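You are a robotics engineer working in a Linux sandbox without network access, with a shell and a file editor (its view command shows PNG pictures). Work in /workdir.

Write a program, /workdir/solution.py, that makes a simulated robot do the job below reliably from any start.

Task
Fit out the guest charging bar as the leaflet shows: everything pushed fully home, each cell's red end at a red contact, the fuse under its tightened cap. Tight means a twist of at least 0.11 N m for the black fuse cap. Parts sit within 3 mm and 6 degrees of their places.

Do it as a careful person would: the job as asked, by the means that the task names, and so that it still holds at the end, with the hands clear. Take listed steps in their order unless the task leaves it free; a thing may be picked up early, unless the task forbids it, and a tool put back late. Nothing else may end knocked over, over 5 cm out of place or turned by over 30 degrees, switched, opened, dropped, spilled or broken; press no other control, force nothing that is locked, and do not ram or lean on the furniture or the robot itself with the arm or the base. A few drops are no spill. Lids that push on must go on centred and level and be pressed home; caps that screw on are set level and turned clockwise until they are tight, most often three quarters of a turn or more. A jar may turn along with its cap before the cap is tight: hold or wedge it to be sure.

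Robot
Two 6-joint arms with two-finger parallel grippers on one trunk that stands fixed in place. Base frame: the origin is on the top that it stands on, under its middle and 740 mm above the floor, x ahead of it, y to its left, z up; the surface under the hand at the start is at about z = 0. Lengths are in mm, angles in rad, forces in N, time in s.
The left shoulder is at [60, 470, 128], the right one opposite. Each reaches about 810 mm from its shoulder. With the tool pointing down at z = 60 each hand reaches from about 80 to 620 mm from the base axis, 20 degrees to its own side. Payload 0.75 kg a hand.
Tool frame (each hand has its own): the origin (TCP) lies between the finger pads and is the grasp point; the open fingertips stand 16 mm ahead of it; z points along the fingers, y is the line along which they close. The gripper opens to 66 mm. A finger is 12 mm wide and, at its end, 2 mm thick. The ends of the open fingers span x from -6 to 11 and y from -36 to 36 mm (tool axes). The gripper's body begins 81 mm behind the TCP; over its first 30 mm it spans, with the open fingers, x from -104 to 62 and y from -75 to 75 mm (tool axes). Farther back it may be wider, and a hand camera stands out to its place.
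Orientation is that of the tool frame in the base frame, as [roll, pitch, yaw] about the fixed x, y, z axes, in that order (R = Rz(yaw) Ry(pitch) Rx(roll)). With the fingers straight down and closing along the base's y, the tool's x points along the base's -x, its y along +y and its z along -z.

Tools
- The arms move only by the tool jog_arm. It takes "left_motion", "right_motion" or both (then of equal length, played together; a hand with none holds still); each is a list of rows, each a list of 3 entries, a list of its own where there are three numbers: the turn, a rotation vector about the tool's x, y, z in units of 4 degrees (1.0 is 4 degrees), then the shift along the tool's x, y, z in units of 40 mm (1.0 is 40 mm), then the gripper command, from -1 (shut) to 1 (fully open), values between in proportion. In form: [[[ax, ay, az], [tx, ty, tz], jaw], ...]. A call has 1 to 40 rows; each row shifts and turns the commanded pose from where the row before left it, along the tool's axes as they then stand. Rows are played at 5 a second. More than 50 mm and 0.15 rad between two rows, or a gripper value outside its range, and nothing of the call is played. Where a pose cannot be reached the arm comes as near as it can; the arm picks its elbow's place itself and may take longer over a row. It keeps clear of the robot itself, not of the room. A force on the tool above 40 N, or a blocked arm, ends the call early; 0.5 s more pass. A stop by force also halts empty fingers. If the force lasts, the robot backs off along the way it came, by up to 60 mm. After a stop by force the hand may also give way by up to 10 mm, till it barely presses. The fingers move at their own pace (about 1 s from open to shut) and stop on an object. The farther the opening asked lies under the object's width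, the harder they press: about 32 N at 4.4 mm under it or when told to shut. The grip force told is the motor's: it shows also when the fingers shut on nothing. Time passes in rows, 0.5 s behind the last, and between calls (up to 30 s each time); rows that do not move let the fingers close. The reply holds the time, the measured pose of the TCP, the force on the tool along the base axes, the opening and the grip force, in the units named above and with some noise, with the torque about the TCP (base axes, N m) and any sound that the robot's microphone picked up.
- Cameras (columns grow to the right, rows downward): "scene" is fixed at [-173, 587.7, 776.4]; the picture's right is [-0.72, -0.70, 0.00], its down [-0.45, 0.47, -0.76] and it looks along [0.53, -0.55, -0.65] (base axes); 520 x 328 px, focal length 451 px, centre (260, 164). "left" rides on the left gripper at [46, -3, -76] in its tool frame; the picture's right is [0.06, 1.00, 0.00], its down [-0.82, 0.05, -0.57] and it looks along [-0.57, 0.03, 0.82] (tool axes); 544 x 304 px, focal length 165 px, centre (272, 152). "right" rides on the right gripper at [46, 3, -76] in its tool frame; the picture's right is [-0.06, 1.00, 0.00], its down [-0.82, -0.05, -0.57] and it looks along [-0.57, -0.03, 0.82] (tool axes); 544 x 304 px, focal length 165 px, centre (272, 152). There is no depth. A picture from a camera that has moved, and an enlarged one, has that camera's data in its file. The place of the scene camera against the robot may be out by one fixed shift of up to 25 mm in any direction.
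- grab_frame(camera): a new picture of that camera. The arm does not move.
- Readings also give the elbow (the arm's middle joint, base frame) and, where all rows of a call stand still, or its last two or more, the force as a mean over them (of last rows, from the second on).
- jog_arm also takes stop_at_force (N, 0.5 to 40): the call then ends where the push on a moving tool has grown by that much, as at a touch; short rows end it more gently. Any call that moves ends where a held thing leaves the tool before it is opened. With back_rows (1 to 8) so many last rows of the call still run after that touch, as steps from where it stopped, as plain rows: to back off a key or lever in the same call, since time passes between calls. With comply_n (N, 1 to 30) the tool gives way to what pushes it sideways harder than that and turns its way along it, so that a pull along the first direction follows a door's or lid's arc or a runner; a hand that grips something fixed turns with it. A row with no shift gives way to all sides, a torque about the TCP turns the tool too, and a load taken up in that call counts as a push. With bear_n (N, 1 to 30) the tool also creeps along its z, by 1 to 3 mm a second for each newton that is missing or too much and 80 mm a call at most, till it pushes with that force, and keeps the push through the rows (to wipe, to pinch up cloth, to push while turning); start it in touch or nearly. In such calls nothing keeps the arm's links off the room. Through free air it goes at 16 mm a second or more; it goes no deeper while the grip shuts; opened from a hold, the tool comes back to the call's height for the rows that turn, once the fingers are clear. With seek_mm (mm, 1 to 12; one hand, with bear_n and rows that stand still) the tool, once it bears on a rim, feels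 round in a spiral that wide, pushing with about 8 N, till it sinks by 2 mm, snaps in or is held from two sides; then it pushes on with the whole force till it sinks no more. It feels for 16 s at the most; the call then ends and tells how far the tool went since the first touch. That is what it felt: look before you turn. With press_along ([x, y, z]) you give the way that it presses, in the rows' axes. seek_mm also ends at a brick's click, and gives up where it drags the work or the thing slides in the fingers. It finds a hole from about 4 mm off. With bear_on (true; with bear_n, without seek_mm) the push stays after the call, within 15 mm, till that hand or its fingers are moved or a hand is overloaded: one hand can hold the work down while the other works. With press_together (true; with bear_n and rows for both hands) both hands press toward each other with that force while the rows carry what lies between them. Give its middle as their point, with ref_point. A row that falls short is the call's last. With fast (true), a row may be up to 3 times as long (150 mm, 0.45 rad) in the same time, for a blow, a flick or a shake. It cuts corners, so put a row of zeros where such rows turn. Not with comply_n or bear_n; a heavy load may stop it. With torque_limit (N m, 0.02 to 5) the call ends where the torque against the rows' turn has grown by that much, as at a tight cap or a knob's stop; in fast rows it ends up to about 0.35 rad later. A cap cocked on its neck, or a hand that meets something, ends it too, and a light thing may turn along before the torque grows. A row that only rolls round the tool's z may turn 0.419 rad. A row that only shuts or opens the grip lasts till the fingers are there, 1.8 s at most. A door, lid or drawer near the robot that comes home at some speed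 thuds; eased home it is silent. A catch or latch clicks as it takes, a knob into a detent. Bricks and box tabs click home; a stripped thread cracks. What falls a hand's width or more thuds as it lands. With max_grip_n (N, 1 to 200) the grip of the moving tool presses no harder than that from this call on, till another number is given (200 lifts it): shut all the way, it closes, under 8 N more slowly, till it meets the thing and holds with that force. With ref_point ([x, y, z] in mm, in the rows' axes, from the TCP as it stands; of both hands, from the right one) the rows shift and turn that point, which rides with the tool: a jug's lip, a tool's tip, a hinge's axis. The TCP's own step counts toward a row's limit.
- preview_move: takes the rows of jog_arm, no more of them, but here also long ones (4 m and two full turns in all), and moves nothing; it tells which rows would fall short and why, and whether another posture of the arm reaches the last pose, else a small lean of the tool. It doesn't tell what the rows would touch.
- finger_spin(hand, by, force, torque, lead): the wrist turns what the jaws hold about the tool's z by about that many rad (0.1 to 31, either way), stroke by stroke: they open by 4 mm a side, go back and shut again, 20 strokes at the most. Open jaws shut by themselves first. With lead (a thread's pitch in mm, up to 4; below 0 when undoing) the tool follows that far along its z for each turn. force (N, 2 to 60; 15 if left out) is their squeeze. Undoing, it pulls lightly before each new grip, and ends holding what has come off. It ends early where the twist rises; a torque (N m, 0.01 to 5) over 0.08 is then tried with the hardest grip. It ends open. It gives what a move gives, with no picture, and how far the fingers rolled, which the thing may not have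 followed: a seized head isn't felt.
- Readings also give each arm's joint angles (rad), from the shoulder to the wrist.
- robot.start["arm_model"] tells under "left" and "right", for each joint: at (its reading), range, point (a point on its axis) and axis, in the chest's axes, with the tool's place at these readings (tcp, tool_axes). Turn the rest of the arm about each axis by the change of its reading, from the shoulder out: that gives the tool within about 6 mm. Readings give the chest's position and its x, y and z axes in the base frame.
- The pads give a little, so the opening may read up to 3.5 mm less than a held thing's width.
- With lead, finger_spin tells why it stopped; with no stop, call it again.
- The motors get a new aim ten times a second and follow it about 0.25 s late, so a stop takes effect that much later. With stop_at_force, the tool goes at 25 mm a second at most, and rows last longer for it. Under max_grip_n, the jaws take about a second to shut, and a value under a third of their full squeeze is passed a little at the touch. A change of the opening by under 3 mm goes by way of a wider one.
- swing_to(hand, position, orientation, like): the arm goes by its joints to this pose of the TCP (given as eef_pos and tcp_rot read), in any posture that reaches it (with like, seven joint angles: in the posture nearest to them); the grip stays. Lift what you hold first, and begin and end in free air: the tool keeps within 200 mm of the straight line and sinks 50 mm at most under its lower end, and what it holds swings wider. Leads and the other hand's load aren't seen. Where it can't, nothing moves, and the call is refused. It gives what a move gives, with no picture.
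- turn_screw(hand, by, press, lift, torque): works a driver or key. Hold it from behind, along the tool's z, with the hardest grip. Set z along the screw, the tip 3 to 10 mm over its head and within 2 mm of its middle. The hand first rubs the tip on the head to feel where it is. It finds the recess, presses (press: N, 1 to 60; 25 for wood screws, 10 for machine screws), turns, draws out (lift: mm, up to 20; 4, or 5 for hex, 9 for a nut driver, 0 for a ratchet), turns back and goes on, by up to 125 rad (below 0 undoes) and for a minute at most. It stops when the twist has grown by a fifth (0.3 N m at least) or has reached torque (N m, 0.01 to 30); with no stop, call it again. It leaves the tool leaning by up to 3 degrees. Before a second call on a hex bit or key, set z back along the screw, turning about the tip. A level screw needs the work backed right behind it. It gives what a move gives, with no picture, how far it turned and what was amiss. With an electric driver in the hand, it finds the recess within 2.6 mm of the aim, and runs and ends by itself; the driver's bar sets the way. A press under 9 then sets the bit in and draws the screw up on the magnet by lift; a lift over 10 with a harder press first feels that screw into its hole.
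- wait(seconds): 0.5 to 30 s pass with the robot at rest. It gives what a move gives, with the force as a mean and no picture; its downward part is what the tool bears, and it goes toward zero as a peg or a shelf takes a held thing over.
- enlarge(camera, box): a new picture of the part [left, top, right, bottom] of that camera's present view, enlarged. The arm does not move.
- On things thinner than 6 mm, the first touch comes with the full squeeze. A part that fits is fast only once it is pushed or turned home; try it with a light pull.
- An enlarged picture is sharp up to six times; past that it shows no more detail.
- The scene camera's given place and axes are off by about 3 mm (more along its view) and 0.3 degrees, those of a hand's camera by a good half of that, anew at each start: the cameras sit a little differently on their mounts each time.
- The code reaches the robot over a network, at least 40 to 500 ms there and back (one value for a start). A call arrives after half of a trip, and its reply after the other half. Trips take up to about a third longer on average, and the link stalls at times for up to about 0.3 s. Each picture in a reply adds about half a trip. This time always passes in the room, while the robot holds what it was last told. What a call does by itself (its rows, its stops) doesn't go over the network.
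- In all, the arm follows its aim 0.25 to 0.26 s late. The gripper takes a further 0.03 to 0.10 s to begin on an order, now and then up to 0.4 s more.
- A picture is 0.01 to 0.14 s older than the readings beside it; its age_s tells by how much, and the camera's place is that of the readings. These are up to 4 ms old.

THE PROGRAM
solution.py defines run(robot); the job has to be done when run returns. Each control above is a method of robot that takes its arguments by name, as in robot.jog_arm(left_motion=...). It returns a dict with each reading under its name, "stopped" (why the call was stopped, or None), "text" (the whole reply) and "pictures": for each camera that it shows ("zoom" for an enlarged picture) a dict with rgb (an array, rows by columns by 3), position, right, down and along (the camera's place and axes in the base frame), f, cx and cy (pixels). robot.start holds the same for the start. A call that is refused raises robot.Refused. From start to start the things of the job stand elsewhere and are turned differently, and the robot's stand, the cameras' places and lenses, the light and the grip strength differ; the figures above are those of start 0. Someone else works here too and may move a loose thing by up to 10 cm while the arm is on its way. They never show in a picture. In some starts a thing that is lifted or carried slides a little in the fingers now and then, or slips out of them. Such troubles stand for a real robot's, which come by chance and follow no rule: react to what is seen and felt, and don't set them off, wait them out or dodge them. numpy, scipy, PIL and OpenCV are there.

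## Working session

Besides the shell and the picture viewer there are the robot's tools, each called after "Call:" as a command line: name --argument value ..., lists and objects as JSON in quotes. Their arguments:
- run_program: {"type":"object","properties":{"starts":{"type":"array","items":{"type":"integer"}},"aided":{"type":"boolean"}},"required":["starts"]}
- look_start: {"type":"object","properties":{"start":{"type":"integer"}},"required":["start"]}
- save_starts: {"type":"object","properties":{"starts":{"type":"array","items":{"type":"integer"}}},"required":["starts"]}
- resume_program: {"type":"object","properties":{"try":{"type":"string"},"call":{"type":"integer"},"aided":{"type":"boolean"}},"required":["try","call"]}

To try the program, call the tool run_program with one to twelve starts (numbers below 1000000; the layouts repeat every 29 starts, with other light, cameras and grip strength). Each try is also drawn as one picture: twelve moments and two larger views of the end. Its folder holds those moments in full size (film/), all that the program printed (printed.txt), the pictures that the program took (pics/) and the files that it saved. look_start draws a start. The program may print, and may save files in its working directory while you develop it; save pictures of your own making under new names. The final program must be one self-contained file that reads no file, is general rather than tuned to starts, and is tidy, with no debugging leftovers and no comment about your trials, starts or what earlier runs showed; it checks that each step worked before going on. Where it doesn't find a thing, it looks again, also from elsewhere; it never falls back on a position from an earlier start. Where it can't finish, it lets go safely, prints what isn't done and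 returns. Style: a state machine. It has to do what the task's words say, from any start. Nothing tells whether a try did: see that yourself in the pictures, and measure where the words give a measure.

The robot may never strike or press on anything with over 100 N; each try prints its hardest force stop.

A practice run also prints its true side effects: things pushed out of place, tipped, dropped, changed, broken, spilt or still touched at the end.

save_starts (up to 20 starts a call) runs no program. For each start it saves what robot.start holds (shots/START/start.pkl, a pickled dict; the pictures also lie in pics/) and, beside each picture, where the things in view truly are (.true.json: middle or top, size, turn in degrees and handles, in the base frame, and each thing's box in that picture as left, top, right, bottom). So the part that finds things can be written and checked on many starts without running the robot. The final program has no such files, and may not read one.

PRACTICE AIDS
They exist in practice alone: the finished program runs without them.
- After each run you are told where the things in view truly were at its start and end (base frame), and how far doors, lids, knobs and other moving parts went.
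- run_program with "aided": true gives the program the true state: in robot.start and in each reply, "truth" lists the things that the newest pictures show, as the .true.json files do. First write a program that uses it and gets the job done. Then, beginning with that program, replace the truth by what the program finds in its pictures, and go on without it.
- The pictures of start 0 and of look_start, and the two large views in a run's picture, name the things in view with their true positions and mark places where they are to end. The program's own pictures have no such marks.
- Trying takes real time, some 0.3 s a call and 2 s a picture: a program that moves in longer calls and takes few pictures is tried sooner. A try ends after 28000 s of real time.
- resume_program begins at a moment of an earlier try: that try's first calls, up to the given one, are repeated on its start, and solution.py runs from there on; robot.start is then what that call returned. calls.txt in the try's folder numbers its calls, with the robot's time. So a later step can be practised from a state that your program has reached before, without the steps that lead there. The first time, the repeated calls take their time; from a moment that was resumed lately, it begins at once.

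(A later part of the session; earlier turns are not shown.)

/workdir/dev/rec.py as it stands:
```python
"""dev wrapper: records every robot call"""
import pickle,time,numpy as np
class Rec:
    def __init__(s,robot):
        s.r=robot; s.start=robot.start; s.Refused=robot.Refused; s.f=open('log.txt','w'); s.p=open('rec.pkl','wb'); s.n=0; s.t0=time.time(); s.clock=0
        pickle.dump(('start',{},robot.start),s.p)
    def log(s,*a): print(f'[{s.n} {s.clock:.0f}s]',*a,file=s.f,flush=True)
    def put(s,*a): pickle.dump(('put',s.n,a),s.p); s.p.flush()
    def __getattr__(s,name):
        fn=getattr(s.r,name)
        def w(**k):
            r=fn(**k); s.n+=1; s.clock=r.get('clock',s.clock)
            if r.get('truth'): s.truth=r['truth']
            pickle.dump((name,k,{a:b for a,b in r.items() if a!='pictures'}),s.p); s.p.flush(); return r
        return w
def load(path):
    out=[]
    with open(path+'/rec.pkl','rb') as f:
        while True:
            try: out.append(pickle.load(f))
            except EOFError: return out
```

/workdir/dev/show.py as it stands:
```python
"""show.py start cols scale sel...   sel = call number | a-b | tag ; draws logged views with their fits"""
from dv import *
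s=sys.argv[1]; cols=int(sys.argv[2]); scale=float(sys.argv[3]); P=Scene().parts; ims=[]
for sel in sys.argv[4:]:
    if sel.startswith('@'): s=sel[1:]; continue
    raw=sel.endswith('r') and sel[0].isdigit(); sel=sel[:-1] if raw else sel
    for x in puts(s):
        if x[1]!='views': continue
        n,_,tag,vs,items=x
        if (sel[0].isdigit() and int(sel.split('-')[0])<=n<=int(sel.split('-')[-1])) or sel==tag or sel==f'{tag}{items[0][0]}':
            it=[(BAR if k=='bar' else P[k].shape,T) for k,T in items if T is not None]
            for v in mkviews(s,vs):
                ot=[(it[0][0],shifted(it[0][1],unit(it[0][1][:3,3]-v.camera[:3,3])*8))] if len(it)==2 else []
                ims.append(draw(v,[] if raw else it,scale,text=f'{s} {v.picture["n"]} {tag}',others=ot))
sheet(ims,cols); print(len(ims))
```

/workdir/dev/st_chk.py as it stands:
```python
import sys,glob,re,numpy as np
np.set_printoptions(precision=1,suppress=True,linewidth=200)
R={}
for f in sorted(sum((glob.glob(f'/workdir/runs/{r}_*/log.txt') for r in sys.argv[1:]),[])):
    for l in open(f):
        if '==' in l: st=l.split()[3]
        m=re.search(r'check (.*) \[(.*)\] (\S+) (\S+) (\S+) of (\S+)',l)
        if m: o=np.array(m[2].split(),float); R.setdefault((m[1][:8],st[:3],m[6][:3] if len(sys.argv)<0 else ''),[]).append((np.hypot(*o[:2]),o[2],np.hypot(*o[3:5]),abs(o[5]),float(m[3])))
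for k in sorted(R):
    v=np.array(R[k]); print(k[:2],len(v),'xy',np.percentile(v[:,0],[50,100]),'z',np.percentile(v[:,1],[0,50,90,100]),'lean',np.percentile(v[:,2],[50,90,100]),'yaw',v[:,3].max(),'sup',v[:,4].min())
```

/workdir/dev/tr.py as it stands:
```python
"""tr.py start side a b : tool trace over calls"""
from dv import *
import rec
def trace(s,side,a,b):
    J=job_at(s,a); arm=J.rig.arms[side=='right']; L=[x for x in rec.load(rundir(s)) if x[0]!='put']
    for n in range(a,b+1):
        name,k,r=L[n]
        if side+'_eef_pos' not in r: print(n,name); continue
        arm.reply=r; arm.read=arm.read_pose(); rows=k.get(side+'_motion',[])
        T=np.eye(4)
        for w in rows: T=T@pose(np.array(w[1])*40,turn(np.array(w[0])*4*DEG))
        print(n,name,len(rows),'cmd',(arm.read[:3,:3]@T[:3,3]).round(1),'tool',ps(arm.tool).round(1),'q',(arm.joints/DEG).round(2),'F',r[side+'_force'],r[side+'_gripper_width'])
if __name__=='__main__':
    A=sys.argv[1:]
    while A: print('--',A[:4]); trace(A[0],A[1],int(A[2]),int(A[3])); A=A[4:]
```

Call:
run_program --starts '[26,27,28,29,31,33,36,37,38,41,42,53]'

```text
start 26: the program ran to its end; ended at 854 s after 478 calls; force stops 0; side effects: none; picture: runs/023_start26/film.png
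truly, at the start (base frame, mm): white usb charger middle [448.0, 331.0, 13.0], turned 18.0 degrees; black usb charger middle [346.0, 282.0, 29.0], turned 95.0 degrees; red travel adaptor middle [398.0, 100.0, 29.0], turned 90.0 degrees; silver battery charger middle [398.0, 10.0, 34.0], turned 90.0 degrees; green blanking plug middle [480.0, -217.0, 19.0], turned 167.0 degrees; yellow night light middle [340.0, 90.0, 30.0], turned -116.0 degrees; teal mini fan middle [466.0, 135.0, 55.0], turned 90.0 degrees; blue flat-pin charger middle [466.0, 55.0, 31.0], turned 90.0 degrees; purple cell middle [440.0, -85.0, 35.0], turned -90.0 degrees; purple cell middle [478.0, -85.0, 35.0], turned 90.0 degrees; black fuse cap middle [412.0, -256.0, 13.0], turned -26.0 degrees; plug block middle [428.0, 60.0, 18.0], turned -90.0 degrees; charging bar leaflet middle [628.0, 9.0, 133.0], turned -90.0 degrees; blue disc middle [290.0, -370.0, 16.0], turned -70.0 degrees; yellow disc middle [420.0, -370.0, 13.0], turned -70.0 degrees; thumb screw middle [318.0, 413.0, 19.0], turned 90.0 degrees
truly, at the end (base frame, mm): white usb charger middle [280.0, 244.0, 51.0], turned -90.0 degrees; black usb charger middle [280.0, 156.0, 51.0], turned 90.0 degrees; red travel adaptor middle [280.0, 68.0, 45.0], turned 90.0 degrees; silver battery charger middle [280.0, -20.0, 50.0], turned 90.0 degrees; green blanking plug middle [280.0, -108.0, 41.0], turned 90.0 degrees; yellow night light middle [280.0, 245.0, 101.0], turned 90.0 degrees; teal mini fan middle [280.0, 158.0, 111.0], turned 90.0 degrees; blue flat-pin charger middle [280.0, 68.0, 75.0], turned 90.0 degrees; purple cell middle [292.0, -20.0, 73.0], turned 90.0 degrees; purple cell middle [267.0, -20.0, 73.0], turned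 90.0 degrees; black fuse cap middle [280.0, -172.0, 53.0], turned -46.0 degrees; circuit board middle [316.0, 459.0, 24.0], turned -90.0 degrees; thumb screw middle [318.0, 413.0, 19.0], turned 90.0 degrees; winder foot middle [300.0, -540.0, 58.0], turned -90.0 degrees; yellow fuse middle [366.0, 459.0, 23.0], turned -90.0 degrees; small parts block middle [330.0, 445.0, 10.0], turned -90.0 degrees
The bar is fitted out.

start 27: the program ran to its end; ended at 1000 s after 540 calls; force stops 0; side effects: none; picture: runs/023_start27/film.png
truly, at the start (base frame, mm): white usb charger middle [464.0, 381.0, 13.0], turned 59.0 degrees; black usb charger middle [435.0, 310.0, 13.0], turned -110.0 degrees; red travel adaptor middle [350.0, 282.0, 25.0], turned -91.0 degrees; silver battery charger middle [398.0, 10.0, 34.0], turned 90.0 degrees; yellow night light middle [466.0, 215.0, 45.0], turned 90.0 degrees; teal mini fan middle [466.0, 135.0, 55.0], turned 90.0 degrees; blue flat-pin charger middle [348.0, 127.0, 28.0], turned 57.0 degrees; purple cell middle [440.0, -85.0, 35.0], turned -90.0 degrees; purple cell middle [478.0, -85.0, 35.0], turned 90.0 degrees; black fuse cap middle [581.0, -216.0, 13.0], turned 69.0 degrees; plug block middle [428.0, 60.0, 18.0], turned -90.0 degrees; charging bar leaflet middle [623.0, 55.0, 133.0], turned -91.0 degrees; thumb screw middle [318.0, 413.0, 19.0], turned 90.0 degrees; thumb screw middle [362.0, 413.0, 19.0], turned 90.0 degrees; blue disc middle [290.0, -370.0, 16.0], turned -70.0 degrees; yellow disc middle [420.0, -370.0, 13.0], turned -70.0 degrees
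truly, at the end (base frame, mm): white usb charger middle [280.0, 244.0, 51.0], turned -90.0 degrees; black usb charger middle [280.0, 156.0, 51.0], turned 90.0 degrees; red travel adaptor middle [280.0, 68.0, 45.0], turned 90.0 degrees; silver battery charger middle [280.0, -20.0, 50.0], turned 90.0 degrees; green blanking plug middle [280.0, -108.0, 40.0], turned -90.0 degrees; yellow night light middle [280.0, 244.0, 101.0], turned 90.0 degrees; teal mini fan middle [279.0, 157.0, 111.0], turned 90.0 degrees; blue flat-pin charger middle [280.0, 68.0, 75.0], turned 90.0 degrees; black fuse cap middle [280.0, -172.0, 53.0], turned 172.0 degrees; circuit board middle [316.0, 459.0, 24.0], turned -90.0 degrees; thumb screw middle [318.0, 413.0, 19.0], turned 90.0 degrees; winder foot middle [300.0, -540.0, 58.0], turned -90.0 degrees; small parts block middle [330.0, 445.0, 10.0], turned -90.0 degrees; yellow fuse middle [366.0, 459.0, 23.0], turned -90.0 degrees; thumb screw middle [362.0, 413.0, 19.0], turned 90.0 degrees; blue disc middle [290.0, -370.0, 16.0], turned -70.0 degrees
The bar is fitted out.

start 28: the program ran to its end; ended at 891 s after 372 calls; force stops 5, the hardest at 50 N; side effects: none; picture: runs/023_start28/film.png
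truly, at the start (base frame, mm): ceramic fuse middle [428.0, -295.0, 20.0], turned 90.0 degrees; white usb charger middle [458.0, 176.0, 13.0], turned 64.0 degrees; black usb charger middle [345.0, 90.0, 28.0], turned 90.0 degrees; red travel adaptor middle [398.0, -50.0, 29.0], turned 90.0 degrees; silver battery charger middle [355.0, -214.0, 33.0], turned 97.0 degrees; green blanking plug middle [344.0, -301.0, 15.0], turned 96.0 degrees; yellow night light middle [352.0, 150.0, 30.0], turned 65.0 degrees; teal mini fan middle [466.0, -15.0, 55.0], turned 90.0 degrees; blue flat-pin charger middle [466.0, -95.0, 31.0], turned 90.0 degrees; purple cell middle [439.0, -235.0, 35.0], turned -90.0 degrees; purple cell middle [477.0, -235.0, 35.0], turned 90.0 degrees; black fuse cap middle [498.0, -384.0, 13.0], turned 20.0 degrees; plug block middle [428.0, -90.0, 18.0], turned -90.0 degrees; thumb screw middle [362.0, 263.0, 19.0], turned 90.0 degrees; thumb screw middle [318.0, 263.0, 19.0], turned 90.0 degrees; small parts block middle [330.0, 295.0, 10.0], turned -90.0 degrees
truly, at the end (base frame, mm): ceramic fuse middle [280.0, -323.0, 45.0], turned -81.0 degrees; white usb charger middle [458.0, 176.0, 13.0], turned 64.0 degrees; black usb charger middle [346.0, 89.0, 27.0], turned 90.0 degrees; red travel adaptor middle [408.0, -52.0, 29.0], turned 93.0 degrees; silver battery charger middle [359.0, -230.0, 23.0], turned 91.0 degrees; green blanking plug middle [280.0, -258.0, 40.0], turned 90.0 degrees; yellow night light middle [352.0, 150.0, 30.0], turned 65.0 degrees; teal mini fan middle [474.0, -14.0, 55.0], turned 93.0 degrees; blue flat-pin charger middle [477.0, -94.0, 31.0], turned 93.0 degrees; purple cell middle [459.0, -235.0, 35.0], turned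 -87.0 degrees; purple cell middle [496.0, -233.0, 35.0], turned 93.0 degrees; black fuse cap middle [280.0, -322.0, 53.0], turned -164.0 degrees; blue disc middle [290.0, -520.0, 16.0], turned -70.0 degrees; battery case middle [295.0, 530.0, 11.0], turned -90.0 degrees; circuit board middle [316.0, 309.0, 24.0], turned -90.0 degrees; yellow disc middle [420.0, -520.0, 13.0], turned -70.0 degrees
fuse cap, approach: it is no longer there
fuse cap, search: it was not where it had been
silver battery charger, grip: the fingers met something
silver battery charger, grip: the fingers met something
silver battery charger, grip: the fingers met something
silver battery charger, grip: the fingers met something
silver battery charger, grip: the fingers met something
silver battery charger, grip: the fingers met something
silver battery charger, grip: the fingers met something
silver battery charger, plan: no grip reaches it
silver battery charger, plan: no grip reaches it
silver battery charger, plan: no grip reaches it
silver battery charger, plan: no grip reaches it
silver battery charger, plan: no grip reaches it
Not done: silver battery charger, purple cell, purple cell, red travel adaptor, black USB charger, white USB charger, blue flat-pin charger, teal mini fan, yellow night light

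start 29: the program ran to its end; ended at 1000 s after 552 calls; force stops 0; side effects: none; picture: runs/023_start29/film.png
truly, at the start (base frame, mm): ceramic fuse middle [378.0, -245.0, 20.0], turned 90.0 degrees; white usb charger middle [295.0, -12.0, 28.0], turned 90.0 degrees; black usb charger middle [266.0, 238.0, 19.0], turned 64.0 degrees; red travel adaptor middle [348.0, 0.0, 29.0], turned 90.0 degrees; silver battery charger middle [348.0, -90.0, 34.0], turned 90.0 degrees; green blanking plug middle [294.0, 88.0, 14.0], turned -89.0 degrees; yellow night light middle [291.0, -134.0, 30.0], turned -39.0 degrees; teal mini fan middle [416.0, 35.0, 55.0], turned 90.0 degrees; blue flat-pin charger middle [293.0, -250.0, 23.0], turned -178.0 degrees; purple cell middle [389.0, -185.0, 35.0], turned -90.0 degrees; purple cell middle [427.0, -185.0, 35.0], turned 90.0 degrees; black fuse cap middle [319.0, -377.0, 13.0], turned -1.0 degrees; plug block middle [378.0, -40.0, 18.0], turned -90.0 degrees; yellow disc middle [370.0, -470.0, 13.0], turned -70.0 degrees; blue disc middle [240.0, -470.0, 16.0], turned -70.0 degrees; charging bar leaflet middle [564.0, -56.0, 133.0], turned -89.0 degrees
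truly, at the end (base frame, mm): ceramic fuse middle [230.0, -273.0, 45.0], turned 11.0 degrees; white usb charger middle [230.0, 144.0, 51.0], turned -90.0 degrees; black usb charger middle [230.0, 56.0, 51.0], turned -90.0 degrees; red travel adaptor middle [230.0, -32.0, 45.0], turned -90.0 degrees; silver battery charger middle [230.0, -120.0, 50.0], turned 90.0 degrees; green blanking plug middle [230.0, -208.0, 40.0], turned 90.0 degrees; yellow night light middle [230.0, 142.0, 101.0], turned -89.0 degrees; teal mini fan middle [230.0, 55.0, 111.0], turned 89.0 degrees; blue flat-pin charger middle [230.0, -32.0, 75.0], turned 90.0 degrees; purple cell middle [217.0, -120.0, 73.0], turned 90.0 degrees; purple cell middle [242.0, -120.0, 73.0], turned 90.0 degrees; black fuse cap middle [230.0, -272.0, 53.0], turned -50.0 degrees; blue disc middle [240.0, -470.0, 16.0], turned -70.0 degrees; circuit board middle [266.0, 359.0, 24.0], turned -90.0 degrees; battery case middle [245.0, 580.0, 11.0], turned -90.0 degrees; yellow fuse middle [316.0, 359.0, 23.0], turned -90.0 degrees
solution.py:1944: UserWarning: Gimbal lock detected. Setting third angle to zero since it is not possible to uniquely determine all angles.
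  state = getattr(self, state.name.lower())()
black USB charger, check: it is not home
The bar is fitted out.

start 31: the program ran to its end; ended at 1021 s after 521 calls; force stops 1, the hardest at 40 N; side effects: none; picture: runs/023_start31/film.png
truly, at the start (base frame, mm): white usb charger middle [348.0, 150.0, 35.0], turned 90.0 degrees; black usb charger middle [403.0, 236.0, 13.0], turned -15.0 degrees; red travel adaptor middle [302.0, 14.0, 28.0], turned -123.0 degrees; silver battery charger middle [333.0, -309.0, 23.0], turned -87.0 degrees; green blanking plug middle [451.0, -334.0, 19.0], turned -118.0 degrees; yellow night light middle [465.0, 192.0, 30.0], turned -53.0 degrees; teal mini fan middle [416.0, 35.0, 55.0], turned 90.0 degrees; blue flat-pin charger middle [297.0, 83.0, 25.0], turned -90.0 degrees; purple cell middle [395.0, -226.0, 33.0], turned -76.0 degrees; purple cell middle [460.0, -185.0, 7.0], turned 89.0 degrees; black fuse cap middle [387.0, -333.0, 13.0], turned 165.0 degrees; plug block middle [378.0, -40.0, 18.0], turned -90.0 degrees; charging bar leaflet middle [566.0, -57.0, 133.0], turned -91.0 degrees; thumb screw middle [268.0, 313.0, 19.0], turned 90.0 degrees; thumb screw middle [312.0, 313.0, 19.0], turned 90.0 degrees; circuit board middle [266.0, 359.0, 24.0], turned -90.0 degrees
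truly, at the end (base frame, mm): white usb charger middle [230.0, 144.0, 51.0], turned 90.0 degrees; black usb charger middle [230.0, 56.0, 51.0], turned 90.0 degrees; red travel adaptor middle [230.0, -32.0, 45.0], turned 90.0 degrees; silver battery charger middle [230.0, -120.0, 50.0], turned 90.0 degrees; green blanking plug middle [230.0, -208.0, 40.0], turned 90.0 degrees; yellow night light middle [230.0, 144.0, 101.0], turned 90.0 degrees; teal mini fan middle [230.0, 58.0, 111.0], turned 88.0 degrees; blue flat-pin charger middle [230.0, -32.0, 75.0], turned 91.0 degrees; purple cell middle [218.0, -120.0, 73.0], turned 90.0 degrees; purple cell middle [243.0, -120.0, 73.0], turned 90.0 degrees; black fuse cap middle [230.0, -272.0, 53.0], turned -65.0 degrees; blue disc middle [240.0, -470.0, 16.0], turned -70.0 degrees; battery case middle [245.0, 580.0, 11.0], turned -90.0 degrees; circuit board middle [266.0, 359.0, 24.0], turned -90.0 degrees; yellow fuse middle [316.0, 359.0, 23.0], turned -90.0 degrees; yellow disc middle [370.0, -470.0, 13.0], turned -70.0 degrees
purple cell, grip: the fingers met something
The bar is fitted out.

start 33: the program ran to its end; ended at 960 s after 501 calls; force stops 1, the hardest at 44 N; side effects: none; picture: runs/023_start33/film.png
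truly, at the start (base frame, mm): ceramic fuse middle [378.0, -245.0, 20.0], turned 90.0 degrees; white usb charger middle [332.0, 225.0, 13.0], turned -17.0 degrees; black usb charger middle [348.0, 75.0, 35.0], turned 90.0 degrees; red travel adaptor middle [348.0, 0.0, 29.0], turned 90.0 degrees; silver battery charger middle [348.0, -90.0, 34.0], turned 90.0 degrees; yellow night light middle [426.0, 196.0, 30.0], turned 31.0 degrees; teal mini fan middle [416.0, 35.0, 55.0], turned 90.0 degrees; blue flat-pin charger middle [297.0, 173.0, 29.0], turned 30.0 degrees; purple cell middle [389.0, -185.0, 35.0], turned -90.0 degrees; purple cell middle [427.0, -185.0, 35.0], turned 90.0 degrees; black fuse cap middle [313.0, -373.0, 13.0], turned 123.0 degrees; plug block middle [378.0, -40.0, 18.0], turned -90.0 degrees; thumb screw middle [312.0, 313.0, 19.0], turned 90.0 degrees; thumb screw middle [268.0, 313.0, 19.0], turned 90.0 degrees; yellow fuse middle [316.0, 359.0, 23.0], turned -90.0 degrees; small parts block middle [280.0, 345.0, 10.0], turned -90.0 degrees
truly, at the end (base frame, mm): ceramic fuse middle [229.0, -272.0, 45.0], turned -97.0 degrees; white usb charger middle [230.0, 144.0, 51.0], turned -90.0 degrees; black usb charger middle [230.0, 56.0, 51.0], turned -90.0 degrees; red travel adaptor middle [230.0, -32.0, 45.0], turned 90.0 degrees; silver battery charger middle [230.0, -120.0, 50.0], turned 90.0 degrees; green blanking plug middle [230.0, -208.0, 40.0], turned -90.0 degrees; yellow night light middle [230.0, 144.0, 101.0], turned 90.0 degrees; teal mini fan middle [230.0, 55.0, 111.0], turned 90.0 degrees; blue flat-pin charger middle [230.0, -31.0, 75.0], turned 90.0 degrees; purple cell middle [242.0, -120.0, 73.0], turned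 90.0 degrees; purple cell middle [217.0, -120.0, 73.0], turned 90.0 degrees; black fuse cap middle [230.0, -272.0, 53.0], turned -130.0 degrees; blue disc middle [240.0, -470.0, 16.0], turned -70.0 degrees; circuit board middle [266.0, 359.0, 24.0], turned -90.0 degrees; battery case middle [245.0, 580.0, 11.0], turned -90.0 degrees; yellow fuse middle [316.0, 359.0, 23.0], turned -90.0 degrees
white USB charger, grip: the fingers did not close on it as planned
The bar is fitted out.

start 36: the program ran to its end; ended at 925 s after 513 calls; force stops 0; side effects: none; picture: runs/023_start36/film.png
truly, at the start (base frame, mm): white usb charger middle [398.0, 100.0, 35.0], turned 90.0 degrees; black usb charger middle [344.0, -210.0, 25.0], turned 90.0 degrees; red travel adaptor middle [350.0, -55.0, 25.0], turned -90.0 degrees; silver battery charger middle [379.0, -406.0, 29.0], turned -168.0 degrees; green blanking plug middle [468.0, -377.0, 19.0], turned 109.0 degrees; yellow night light middle [344.0, -143.0, 11.0], turned 171.0 degrees; teal mini fan middle [466.0, -15.0, 55.0], turned 90.0 degrees; blue flat-pin charger middle [466.0, -95.0, 31.0], turned 90.0 degrees; purple cell middle [458.0, -276.0, 31.0], turned -98.0 degrees; purple cell middle [478.0, -235.0, 35.0], turned 90.0 degrees; black fuse cap middle [570.0, -384.0, 13.0], turned 17.0 degrees; plug block middle [428.0, -90.0, 18.0], turned -90.0 degrees; thumb screw middle [318.0, 263.0, 19.0], turned 90.0 degrees; thumb screw middle [362.0, 263.0, 19.0], turned 90.0 degrees; charging bar leaflet middle [614.0, -113.0, 133.0], turned -90.0 degrees; small parts block middle [330.0, 295.0, 10.0], turned -90.0 degrees
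truly, at the end (base frame, mm): white usb charger middle [280.0, 94.0, 51.0], turned 90.0 degrees; black usb charger middle [280.0, 6.0, 51.0], turned -90.0 degrees; red travel adaptor middle [280.0, -82.0, 45.0], turned -90.0 degrees; silver battery charger middle [280.0, -170.0, 50.0], turned 90.0 degrees; green blanking plug middle [280.0, -258.0, 40.0], turned -90.0 degrees; yellow night light middle [282.0, 93.0, 101.0], turned -91.0 degrees; teal mini fan middle [280.0, 7.0, 111.0], turned 90.0 degrees; blue flat-pin charger middle [280.0, -82.0, 75.0], turned 91.0 degrees; purple cell middle [267.0, -170.0, 73.0], turned 90.0 degrees; purple cell middle [292.0, -170.0, 73.0], turned 91.0 degrees; black fuse cap middle [280.0, -322.0, 53.0], turned 15.0 degrees; blue disc middle [290.0, -520.0, 16.0], turned -70.0 degrees; battery case middle [295.0, 530.0, 11.0], turned -90.0 degrees; circuit board middle [316.0, 309.0, 24.0], turned -90.0 degrees; orange case lid middle [420.0, 530.0, 9.0], turned -90.0 degrees; yellow disc middle [420.0, -520.0, 13.0], turned -70.0 degrees
teal mini fan, grip: the fingers met something
The bar is fitted out.

start 37: the program ran to its end; ended at 1118 s after 588 calls; force stops 2, the hardest at 41 N; side effects: none; picture: runs/023_start37/film.png
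truly, at the start (base frame, mm): white usb charger middle [348.0, 100.0, 35.0], turned 90.0 degrees; black usb charger middle [297.0, 194.0, 13.0], turned -2.0 degrees; red travel adaptor middle [348.0, -50.0, 29.0], turned 90.0 degrees; silver battery charger middle [348.0, -140.0, 34.0], turned 90.0 degrees; green blanking plug middle [294.0, -289.0, 21.0], turned 160.0 degrees; yellow night light middle [290.0, 40.0, 30.0], turned 34.0 degrees; teal mini fan middle [416.0, -15.0, 55.0], turned 90.0 degrees; blue flat-pin charger middle [416.0, -95.0, 31.0], turned 90.0 degrees; purple cell middle [390.0, -235.0, 35.0], turned -90.0 degrees; purple cell middle [428.0, -235.0, 35.0], turned 90.0 degrees; black fuse cap middle [438.0, -408.0, 13.0], turned 35.0 degrees; plug block middle [378.0, -90.0, 18.0], turned -90.0 degrees; thumb screw middle [268.0, 263.0, 19.0], turned 90.0 degrees; thumb screw middle [312.0, 263.0, 19.0], turned 90.0 degrees; small parts block middle [280.0, 295.0, 10.0], turned -90.0 degrees; circuit board middle [266.0, 309.0, 24.0], turned -90.0 degrees
truly, at the end (base frame, mm): white usb charger middle [230.0, 94.0, 51.0], turned -90.0 degrees; black usb charger middle [230.0, 6.0, 51.0], turned -90.0 degrees; red travel adaptor middle [230.0, -82.0, 45.0], turned -90.0 degrees; silver battery charger middle [230.0, -170.0, 50.0], turned 90.0 degrees; green blanking plug middle [230.0, -258.0, 40.0], turned -90.0 degrees; yellow night light middle [231.0, 93.0, 101.0], turned 89.0 degrees; teal mini fan middle [230.0, 7.0, 111.0], turned 90.0 degrees; blue flat-pin charger middle [230.0, -82.0, 75.0], turned 90.0 degrees; purple cell middle [218.0, -170.0, 73.0], turned 90.0 degrees; purple cell middle [243.0, -170.0, 73.0],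 turned 90.0 degrees; black fuse cap middle [230.0, -322.0, 53.0], turned 177.0 degrees; blue disc middle [240.0, -520.0, 16.0], turned -70.0 degrees; battery case middle [245.0, 530.0, 11.0], turned -90.0 degrees; yellow disc middle [370.0, -520.0, 13.0], turned -70.0 degrees; orange case lid middle [370.0, 530.0, 9.0], turned -90.0 degrees; circuit board middle [266.0, 309.0, 24.0], turned -90.0 degrees
black USB charger, carry: it slipped out of the fingers
yellow night light, check: it is not home
yellow night light, search: it was not where it had been
The bar is fitted out.

start 38: the program ran to its end; ended at 1097 s after 555 calls; force stops 1, the hardest at 44 N; side effects: none; picture: runs/023_start38/film.png
truly, at the start (base frame, mm): ceramic fuse middle [378.0, -245.0, 20.0], turned 90.0 degrees; white usb charger middle [330.0, 232.0, 13.0], turned 101.0 degrees; black usb charger middle [465.0, 221.0, 13.0], turned -110.0 degrees; red travel adaptor middle [348.0, 0.0, 29.0], turned 90.0 degrees; silver battery charger middle [348.0, -90.0, 34.0], turned 90.0 degrees; green blanking plug middle [382.0, -344.0, 19.0], turned 19.0 degrees; yellow night light middle [296.0, -8.0, 26.0], turned -92.0 degrees; teal mini fan middle [416.0, 35.0, 55.0], turned 90.0 degrees; blue flat-pin charger middle [468.0, -49.0, 20.0], turned 179.0 degrees; purple cell middle [390.0, -185.0, 35.0], turned -90.0 degrees; purple cell middle [428.0, -185.0, 35.0], turned 90.0 degrees; plug block middle [378.0, -40.0, 18.0], turned -90.0 degrees; charging bar leaflet middle [581.0, -74.0, 133.0], turned -90.0 degrees; thumb screw middle [268.0, 313.0, 19.0], turned 90.0 degrees; thumb screw middle [312.0, 313.0, 19.0], turned 90.0 degrees; blue disc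 middle [240.0, -470.0, 16.0], turned -70.0 degrees
truly, at the end (base frame, mm): ceramic fuse middle [230.0, -272.0, 45.0], turned 89.0 degrees; white usb charger middle [230.0, 144.0, 51.0], turned 90.0 degrees; black usb charger middle [230.0, 56.0, 51.0], turned 90.0 degrees; red travel adaptor middle [230.0, -32.0, 45.0], turned -90.0 degrees; silver battery charger middle [230.0, -120.0, 50.0], turned 90.0 degrees; green blanking plug middle [230.0, -208.0, 40.0], turned 90.0 degrees; yellow night light middle [230.0, 144.0, 101.0], turned -89.0 degrees; teal mini fan middle [229.0, 58.0, 111.0], turned 89.0 degrees; blue flat-pin charger middle [230.0, -32.0, 75.0], turned -92.0 degrees; purple cell middle [243.0, -120.0, 73.0], turned 90.0 degrees; purple cell middle [217.0, -120.0, 74.0], turned 90.0 degrees; black fuse cap middle [230.0, -272.0, 53.0], turned 118.0 degrees; blue disc middle [240.0, -470.0, 16.0], turned -70.0 degrees; circuit board middle [266.0, 359.0, 24.0], turned -90.0 degrees; battery case middle [245.0, 580.0, 11.0], turned -90.0 degrees; yellow fuse middle [316.0, 359.0, 23.0], turned -90.0 degrees
solution.py:1944: UserWarning: Gimbal lock detected. Setting third angle to zero since it is not possible to uniquely determine all angles.
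  state = getattr(self, state.name.lower())()
The bar is fitted out.

start 41: the program ran to its end; ended at 1190 s after 616 calls; force stops 1, the hardest at 40 N; side effects: none; picture: runs/023_start41/film.png
truly, at the start (base frame, mm): ceramic fuse middle [378.0, -245.0, 20.0], turned 90.0 degrees; white usb charger middle [386.0, 235.0, 13.0], turned -95.0 degrees; black usb charger middle [198.0, 229.0, 13.0], turned -162.0 degrees; red travel adaptor middle [348.0, 0.0, 29.0], turned 90.0 degrees; silver battery charger middle [348.0, -90.0, 34.0], turned 90.0 degrees; green blanking plug middle [294.0, -181.0, 14.0], turned -87.0 degrees; yellow night light middle [291.0, 175.0, 30.0], turned 19.0 degrees; teal mini fan middle [416.0, 35.0, 55.0], turned 90.0 degrees; blue flat-pin charger middle [292.0, 9.0, 23.0], turned 84.0 degrees; purple cell middle [389.0, -185.0, 35.0], turned -90.0 degrees; purple cell middle [427.0, -185.0, 35.0], turned 90.0 degrees; black fuse cap middle [397.0, -301.0, 13.0], turned 173.0 degrees; plug block middle [378.0, -40.0, 18.0], turned -90.0 degrees; charging bar leaflet middle [567.0, -57.0, 133.0], turned -92.0 degrees; thumb screw middle [312.0, 313.0, 19.0], turned 90.0 degrees; yellow disc middle [370.0, -470.0, 13.0], turned -70.0 degrees
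truly, at the end (base frame, mm): ceramic fuse middle [230.0, -273.0, 45.0], turned -124.0 degrees; white usb charger middle [230.0, 144.0, 51.0], turned 90.0 degrees; black usb charger middle [230.0, 56.0, 51.0], turned 90.0 degrees; red travel adaptor middle [230.0, -32.0, 45.0], turned -90.0 degrees; silver battery charger middle [230.0, -120.0, 50.0], turned 90.0 degrees; green blanking plug middle [230.0, -208.0, 40.0], turned 90.0 degrees; yellow night light middle [230.0, 144.0, 101.0], turned -90.0 degrees; teal mini fan middle [230.0, 58.0, 111.0], turned 88.0 degrees; blue flat-pin charger middle [230.0, -31.0, 75.0], turned 90.0 degrees; purple cell middle [242.0, -120.0, 73.0], turned 90.0 degrees; purple cell middle [217.0, -120.0, 73.0], turned 90.0 degrees; black fuse cap middle [230.0, -272.0, 53.0], turned -43.0 degrees; blue disc middle [240.0, -470.0, 16.0], turned -70.0 degrees; circuit board middle [266.0, 359.0, 24.0], turned -90.0 degrees; yellow fuse middle [316.0, 359.0, 23.0], turned -90.0 degrees; small parts block middle [280.0, 345.0, 10.0], turned -90.0 degrees
green blanking plug, grip: the fingers met something
yellow night light, check: it is not home
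yellow night light, check: it is not home
yellow night light, search: it was not where it had been
The bar is fitted out.

start 42: the program ran to its end; ended at 1502 s after 765 calls; force stops 0; side effects: none; picture: runs/023_start42/film.png
truly, at the start (base frame, mm): ceramic fuse middle [428.0, -295.0, 20.0], turned 89.0 degrees; white usb charger middle [574.0, 153.0, 13.0], turned -48.0 degrees; black usb charger middle [346.0, -13.0, 27.0], turned 90.0 degrees; red travel adaptor middle [402.0, 175.0, 24.0], turned 98.0 degrees; silver battery charger middle [399.0, -140.0, 34.0], turned 89.0 degrees; green blanking plug middle [572.0, -395.0, 19.0], turned 108.0 degrees; yellow night light middle [469.0, 64.0, 45.0], turned 89.0 degrees; teal mini fan middle [469.0, -16.0, 55.0], turned 89.0 degrees; blue flat-pin charger middle [488.0, -361.0, 14.0], turned 166.0 degrees; purple cell middle [440.0, -235.0, 35.0], turned -91.0 degrees; purple cell middle [478.0, -236.0, 35.0], turned 89.0 degrees; black fuse cap middle [219.0, -290.0, 13.0], turned -144.0 degrees; plug block middle [430.0, -90.0, 18.0], turned -91.0 degrees; thumb screw middle [362.0, 263.0, 19.0], turned 90.0 degrees; thumb screw middle [318.0, 263.0, 19.0], turned 90.0 degrees; yellow fuse middle [366.0, 309.0, 23.0], turned -90.0 degrees
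truly, at the end (base frame, mm): ceramic fuse middle [280.0, -322.0, 45.0], turned 74.0 degrees; white usb charger middle [280.0, 94.0, 51.0], turned 90.0 degrees; black usb charger middle [280.0, 6.0, 51.0], turned -90.0 degrees; red travel adaptor middle [280.0, -82.0, 45.0], turned -90.0 degrees; silver battery charger middle [280.0, -170.0, 50.0], turned 90.0 degrees; green blanking plug middle [280.0, -258.0, 40.0], turned 90.0 degrees; yellow night light middle [280.0, 94.0, 101.0], turned 93.0 degrees; teal mini fan middle [280.0, 7.0, 111.0], turned 90.0 degrees; blue flat-pin charger middle [280.0, -82.0, 75.0], turned -88.0 degrees; purple cell middle [293.0, -170.0, 73.0], turned 89.0 degrees; purple cell middle [268.0, -170.0, 74.0], turned 90.0 degrees; black fuse cap middle [280.0, -322.0, 53.0], turned 122.0 degrees; battery case middle [295.0, 530.0, 11.0], turned -90.0 degrees; blue disc middle [290.0, -520.0, 16.0], turned -70.0 degrees; circuit board middle [316.0, 309.0, 24.0], turned -90.0 degrees; orange case lid middle [420.0, 530.0, 9.0], turned -90.0 degrees
fuse, check: it is not home
black USB charger, carry: stopped in row 27 (left hand): the held thing left the tool; the commanded pose is n
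black USB charger, search: it was not where it had been
black USB charger, search: it was not where it had been
solution.py:1944: UserWarning: Gimbal lock detected. Setting third angle to zero since it is not possible to uniquely determine all angles.
  state = getattr(self, state.name.lower())()
black USB charger, check: it is not home
white USB charger, grip: the fingers met something
yellow night light, insert: it does not go in
The bar is fitted out.

start 53: the program ran to its end; ended at 914 s after 529 calls; force stops 0; side effects: none; picture: runs/023_start53/film.png
truly, at the start (base frame, mm): ceramic fuse middle [378.0, -245.0, 20.0], turned 90.0 degrees; white usb charger middle [496.0, 236.0, 13.0], turned -168.0 degrees; black usb charger middle [298.0, 95.0, 32.0], turned 121.0 degrees; red travel adaptor middle [348.0, 0.0, 29.0], turned 90.0 degrees; silver battery charger middle [348.0, -90.0, 34.0], turned 90.0 degrees; green blanking plug middle [457.0, -353.0, 19.0], turned 130.0 degrees; yellow night light middle [468.0, 19.0, 12.0], turned 25.0 degrees; teal mini fan middle [416.0, 35.0, 55.0], turned 90.0 degrees; blue flat-pin charger middle [416.0, -45.0, 31.0], turned 90.0 degrees; purple cell middle [390.0, -185.0, 35.0], turned -90.0 degrees; purple cell middle [428.0, -185.0, 35.0], turned 90.0 degrees; black fuse cap middle [266.0, -361.0, 13.0], turned 144.0 degrees; plug block middle [378.0, -40.0, 18.0], turned -90.0 degrees; charging bar leaflet middle [579.0, -60.0, 133.0], turned -90.0 degrees; thumb screw middle [312.0, 313.0, 19.0], turned 90.0 degrees; thumb screw middle [268.0, 313.0, 19.0], turned 90.0 degrees
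truly, at the end (base frame, mm): ceramic fuse middle [230.0, -273.0, 45.0], turned -83.0 degrees; white usb charger middle [230.0, 144.0, 51.0], turned 90.0 degrees; black usb charger middle [230.0, 55.0, 51.0], turned 90.0 degrees; red travel adaptor middle [230.0, -32.0, 45.0], turned -90.0 degrees; silver battery charger middle [230.0, -120.0, 50.0], turned 90.0 degrees; green blanking plug middle [230.0, -208.0, 40.0], turned 90.0 degrees; yellow night light middle [229.0, 143.0, 101.0], turned 91.0 degrees; teal mini fan middle [230.0, 53.0, 111.0], turned 90.0 degrees; blue flat-pin charger middle [230.0, -32.0, 75.0], turned 90.0 degrees; purple cell middle [242.0, -120.0, 73.0], turned 90.0 degrees; purple cell middle [217.0, -120.0, 73.0], turned 90.0 degrees; black fuse cap middle [230.0, -272.0, 53.0], turned 139.0 degrees; blue disc middle [240.0, -470.0, 16.0], turned -70.0 degrees; circuit board middle [266.0, 359.0, 24.0], turned -90.0 degrees; battery case middle [245.0, 580.0, 11.0], turned -90.0 degrees; yellow fuse middle [316.0, 359.0, 23.0], turned -90.0 degrees
The bar is fitted out.
```

```bash
cd /workdir
awk '/LOCATE silver/{f=1} f' runs/023_start28/log.txt | grep -E "located|leg|miss|SETB|near" | cut -c1-160 | head -34; cd dev; python3 show.py 28 3 0.8 $(awk '/LOCATE silver/{f=1} f' ../runs/023_start28/log.txt | grep -E "located" | sed -n '1p;2p;8p' | sed 's/\[\([0-9]*\).*/\1/')
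```

```text
[208 443s] located [ 350.1 -213. 23.4 -4. 0.6 96.1] [0.74 0.74 0.74] 1.00 moved [ 0.3 -0.3 -0.1 -0.1 -0.3 -0.7]
[208 443s] leg right w 50 tilt 30.31 tool [ 350.6 -215.3 46.4 175.6 29.3 -81.6] goal [ 163.2 -249.5 19.1 -4. 0.6 150. ] False
[211 458s] near [ 0.9 -0.1 -0.3 -0. -0.1 0.1] 0.74 0.76 579.98 1.00
[213 461s] near [ 0.3 0.6 0.1 -0. 0. 0. ] 0.73 0.71 549.53 0.99
[214 463s] miss 18 [ 0.1 -0.43 -1.43] [1.5, 0.2, 5.7]
[217 468s] miss 0 [ 0.43 0.16 -6.03] [-6.4, -1.7, 1.8]
[217 468s] SETBACK the fingers met something
[222 476s] located [ 351.1 -208.8 22.3 -11.8 0.2 89.9] [0.74 0.74 0.74] 1.00 moved [-0.2 3.7 -1. 0.9 -7.7 -6.3]
[222 476s] leg right w 50 tilt -0.00 tool [ 348.3 -211.4 45. 177.2 0.2 89.9] goal [ 164. -169.3 18.8 -9. 0. 120. ] False
[225 497s] near [-1.2 0.2 0.2 0. 0.1 0.1] 0.75 0.78 557.21 0.97
[227 500s] near [-0.2 0.1 -0.4 0. 0.1 -0. ] 0.75 0.77 556.71 0.95
[228 502s] miss 18 [ 0.66 -0.64 -0.54] [-0.5, 0.5, 4.6]
[230 505s] miss 0 [ 0.23 -0.65 -13.06] [-3.5, -4.2, -1.7]
[230 505s] SETBACK the fingers met something
[235 512s] located [ 350.1 -208.9 22.3 -11.8 0.1 90. ] [0.75 0.75 0.75] 1.00 moved [ 0.4 -0.4 0.1 0.1 -0.2 0.1]
[235 512s] leg right w 50 tilt -20.23 tool [ 347.6 -202.9 43.5 -176.5 -19.6 -94.2] goal [ 162.8 -170. 19. 0. 0. 120. ] False
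[238 530s] near [-0.2 -0.7 0.2 0. 0.2 -0.1] 0.72 0.66 529.91 0.97
[240 532s] near [ 0.3 0. -0. 0. 0.1 -0. ] 0.71 0.69 490.12 0.96
[241 534s] miss 18 [-0.45 -0.17 -1.27] [1.4, 2.0, 4.4]
[244 539s] miss 0 [-0.7 -4.4 -9.58] [-3.7, 4.2, 37.8]
[244 539s] SETBACK the fingers met something
[249 546s] located [ 352.9 -210.6 21.2 -17.8 -0.2 90.1] [0.74 0.74 0.74] 1.00 moved [ 2.6 -1. -1.2 0.2 -6.4 0.2]
[249 546s] leg right w 51 tilt 31.26 tool [ 349.5 -208.4 43.8 177.7 28.2 80.1] goal [ 162.8 -250. 19. 0. 0. 150. ] False
[252 565s] near [-0.4 0.8 -0.1 -0.1 -0.1 -0.1] 0.72 0.69 552.46 0.95
[254 567s] near [-0. 0. -0.1 0. -0.1 0. ] 0.71 0.66 540.26 0.90
[257 572s] miss 18 [1.63 0.18 1.72] [2.8, 9.5, 4.5]
[259 575s] miss 0 [ -0.39 -4.45 -12.27] [-3.3, -4.9, -0.4]
[259 575s] SETBACK the fingers met something
[264 582s] located [ 356.7 -219.2 19.1 -26.3 -2. 87.5] [0.71 0.71 0.71] 1.00 moved [ 4.2 -9.4 -2. 1.7 -8.2 -2.7]
[264 582s] leg right w 51 tilt -0.00 tool [ 350.2 -217. 40.9 -171.7 2. -92.5] goal [ 162.8 -250. 19. 0. 0. 90. ] False
[267 599s] near [ 0.5 -1.2 -0.7 -0. 0.1 0. ] 0.72 0.73 570.23 0.98
[269 602s] near [ 0.1 0.4 -0. -0. 0.1 0. ] 0.72 0.72 580.28 0.98
[270 604s] miss 18 [ 0.7 -0.49 0.06] [1.2, 1.6, 4.9]
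[271 605s] miss 0 [ 2.09 -0.24 -17.11] [-3.6, -2.6, -2.5]
6
```

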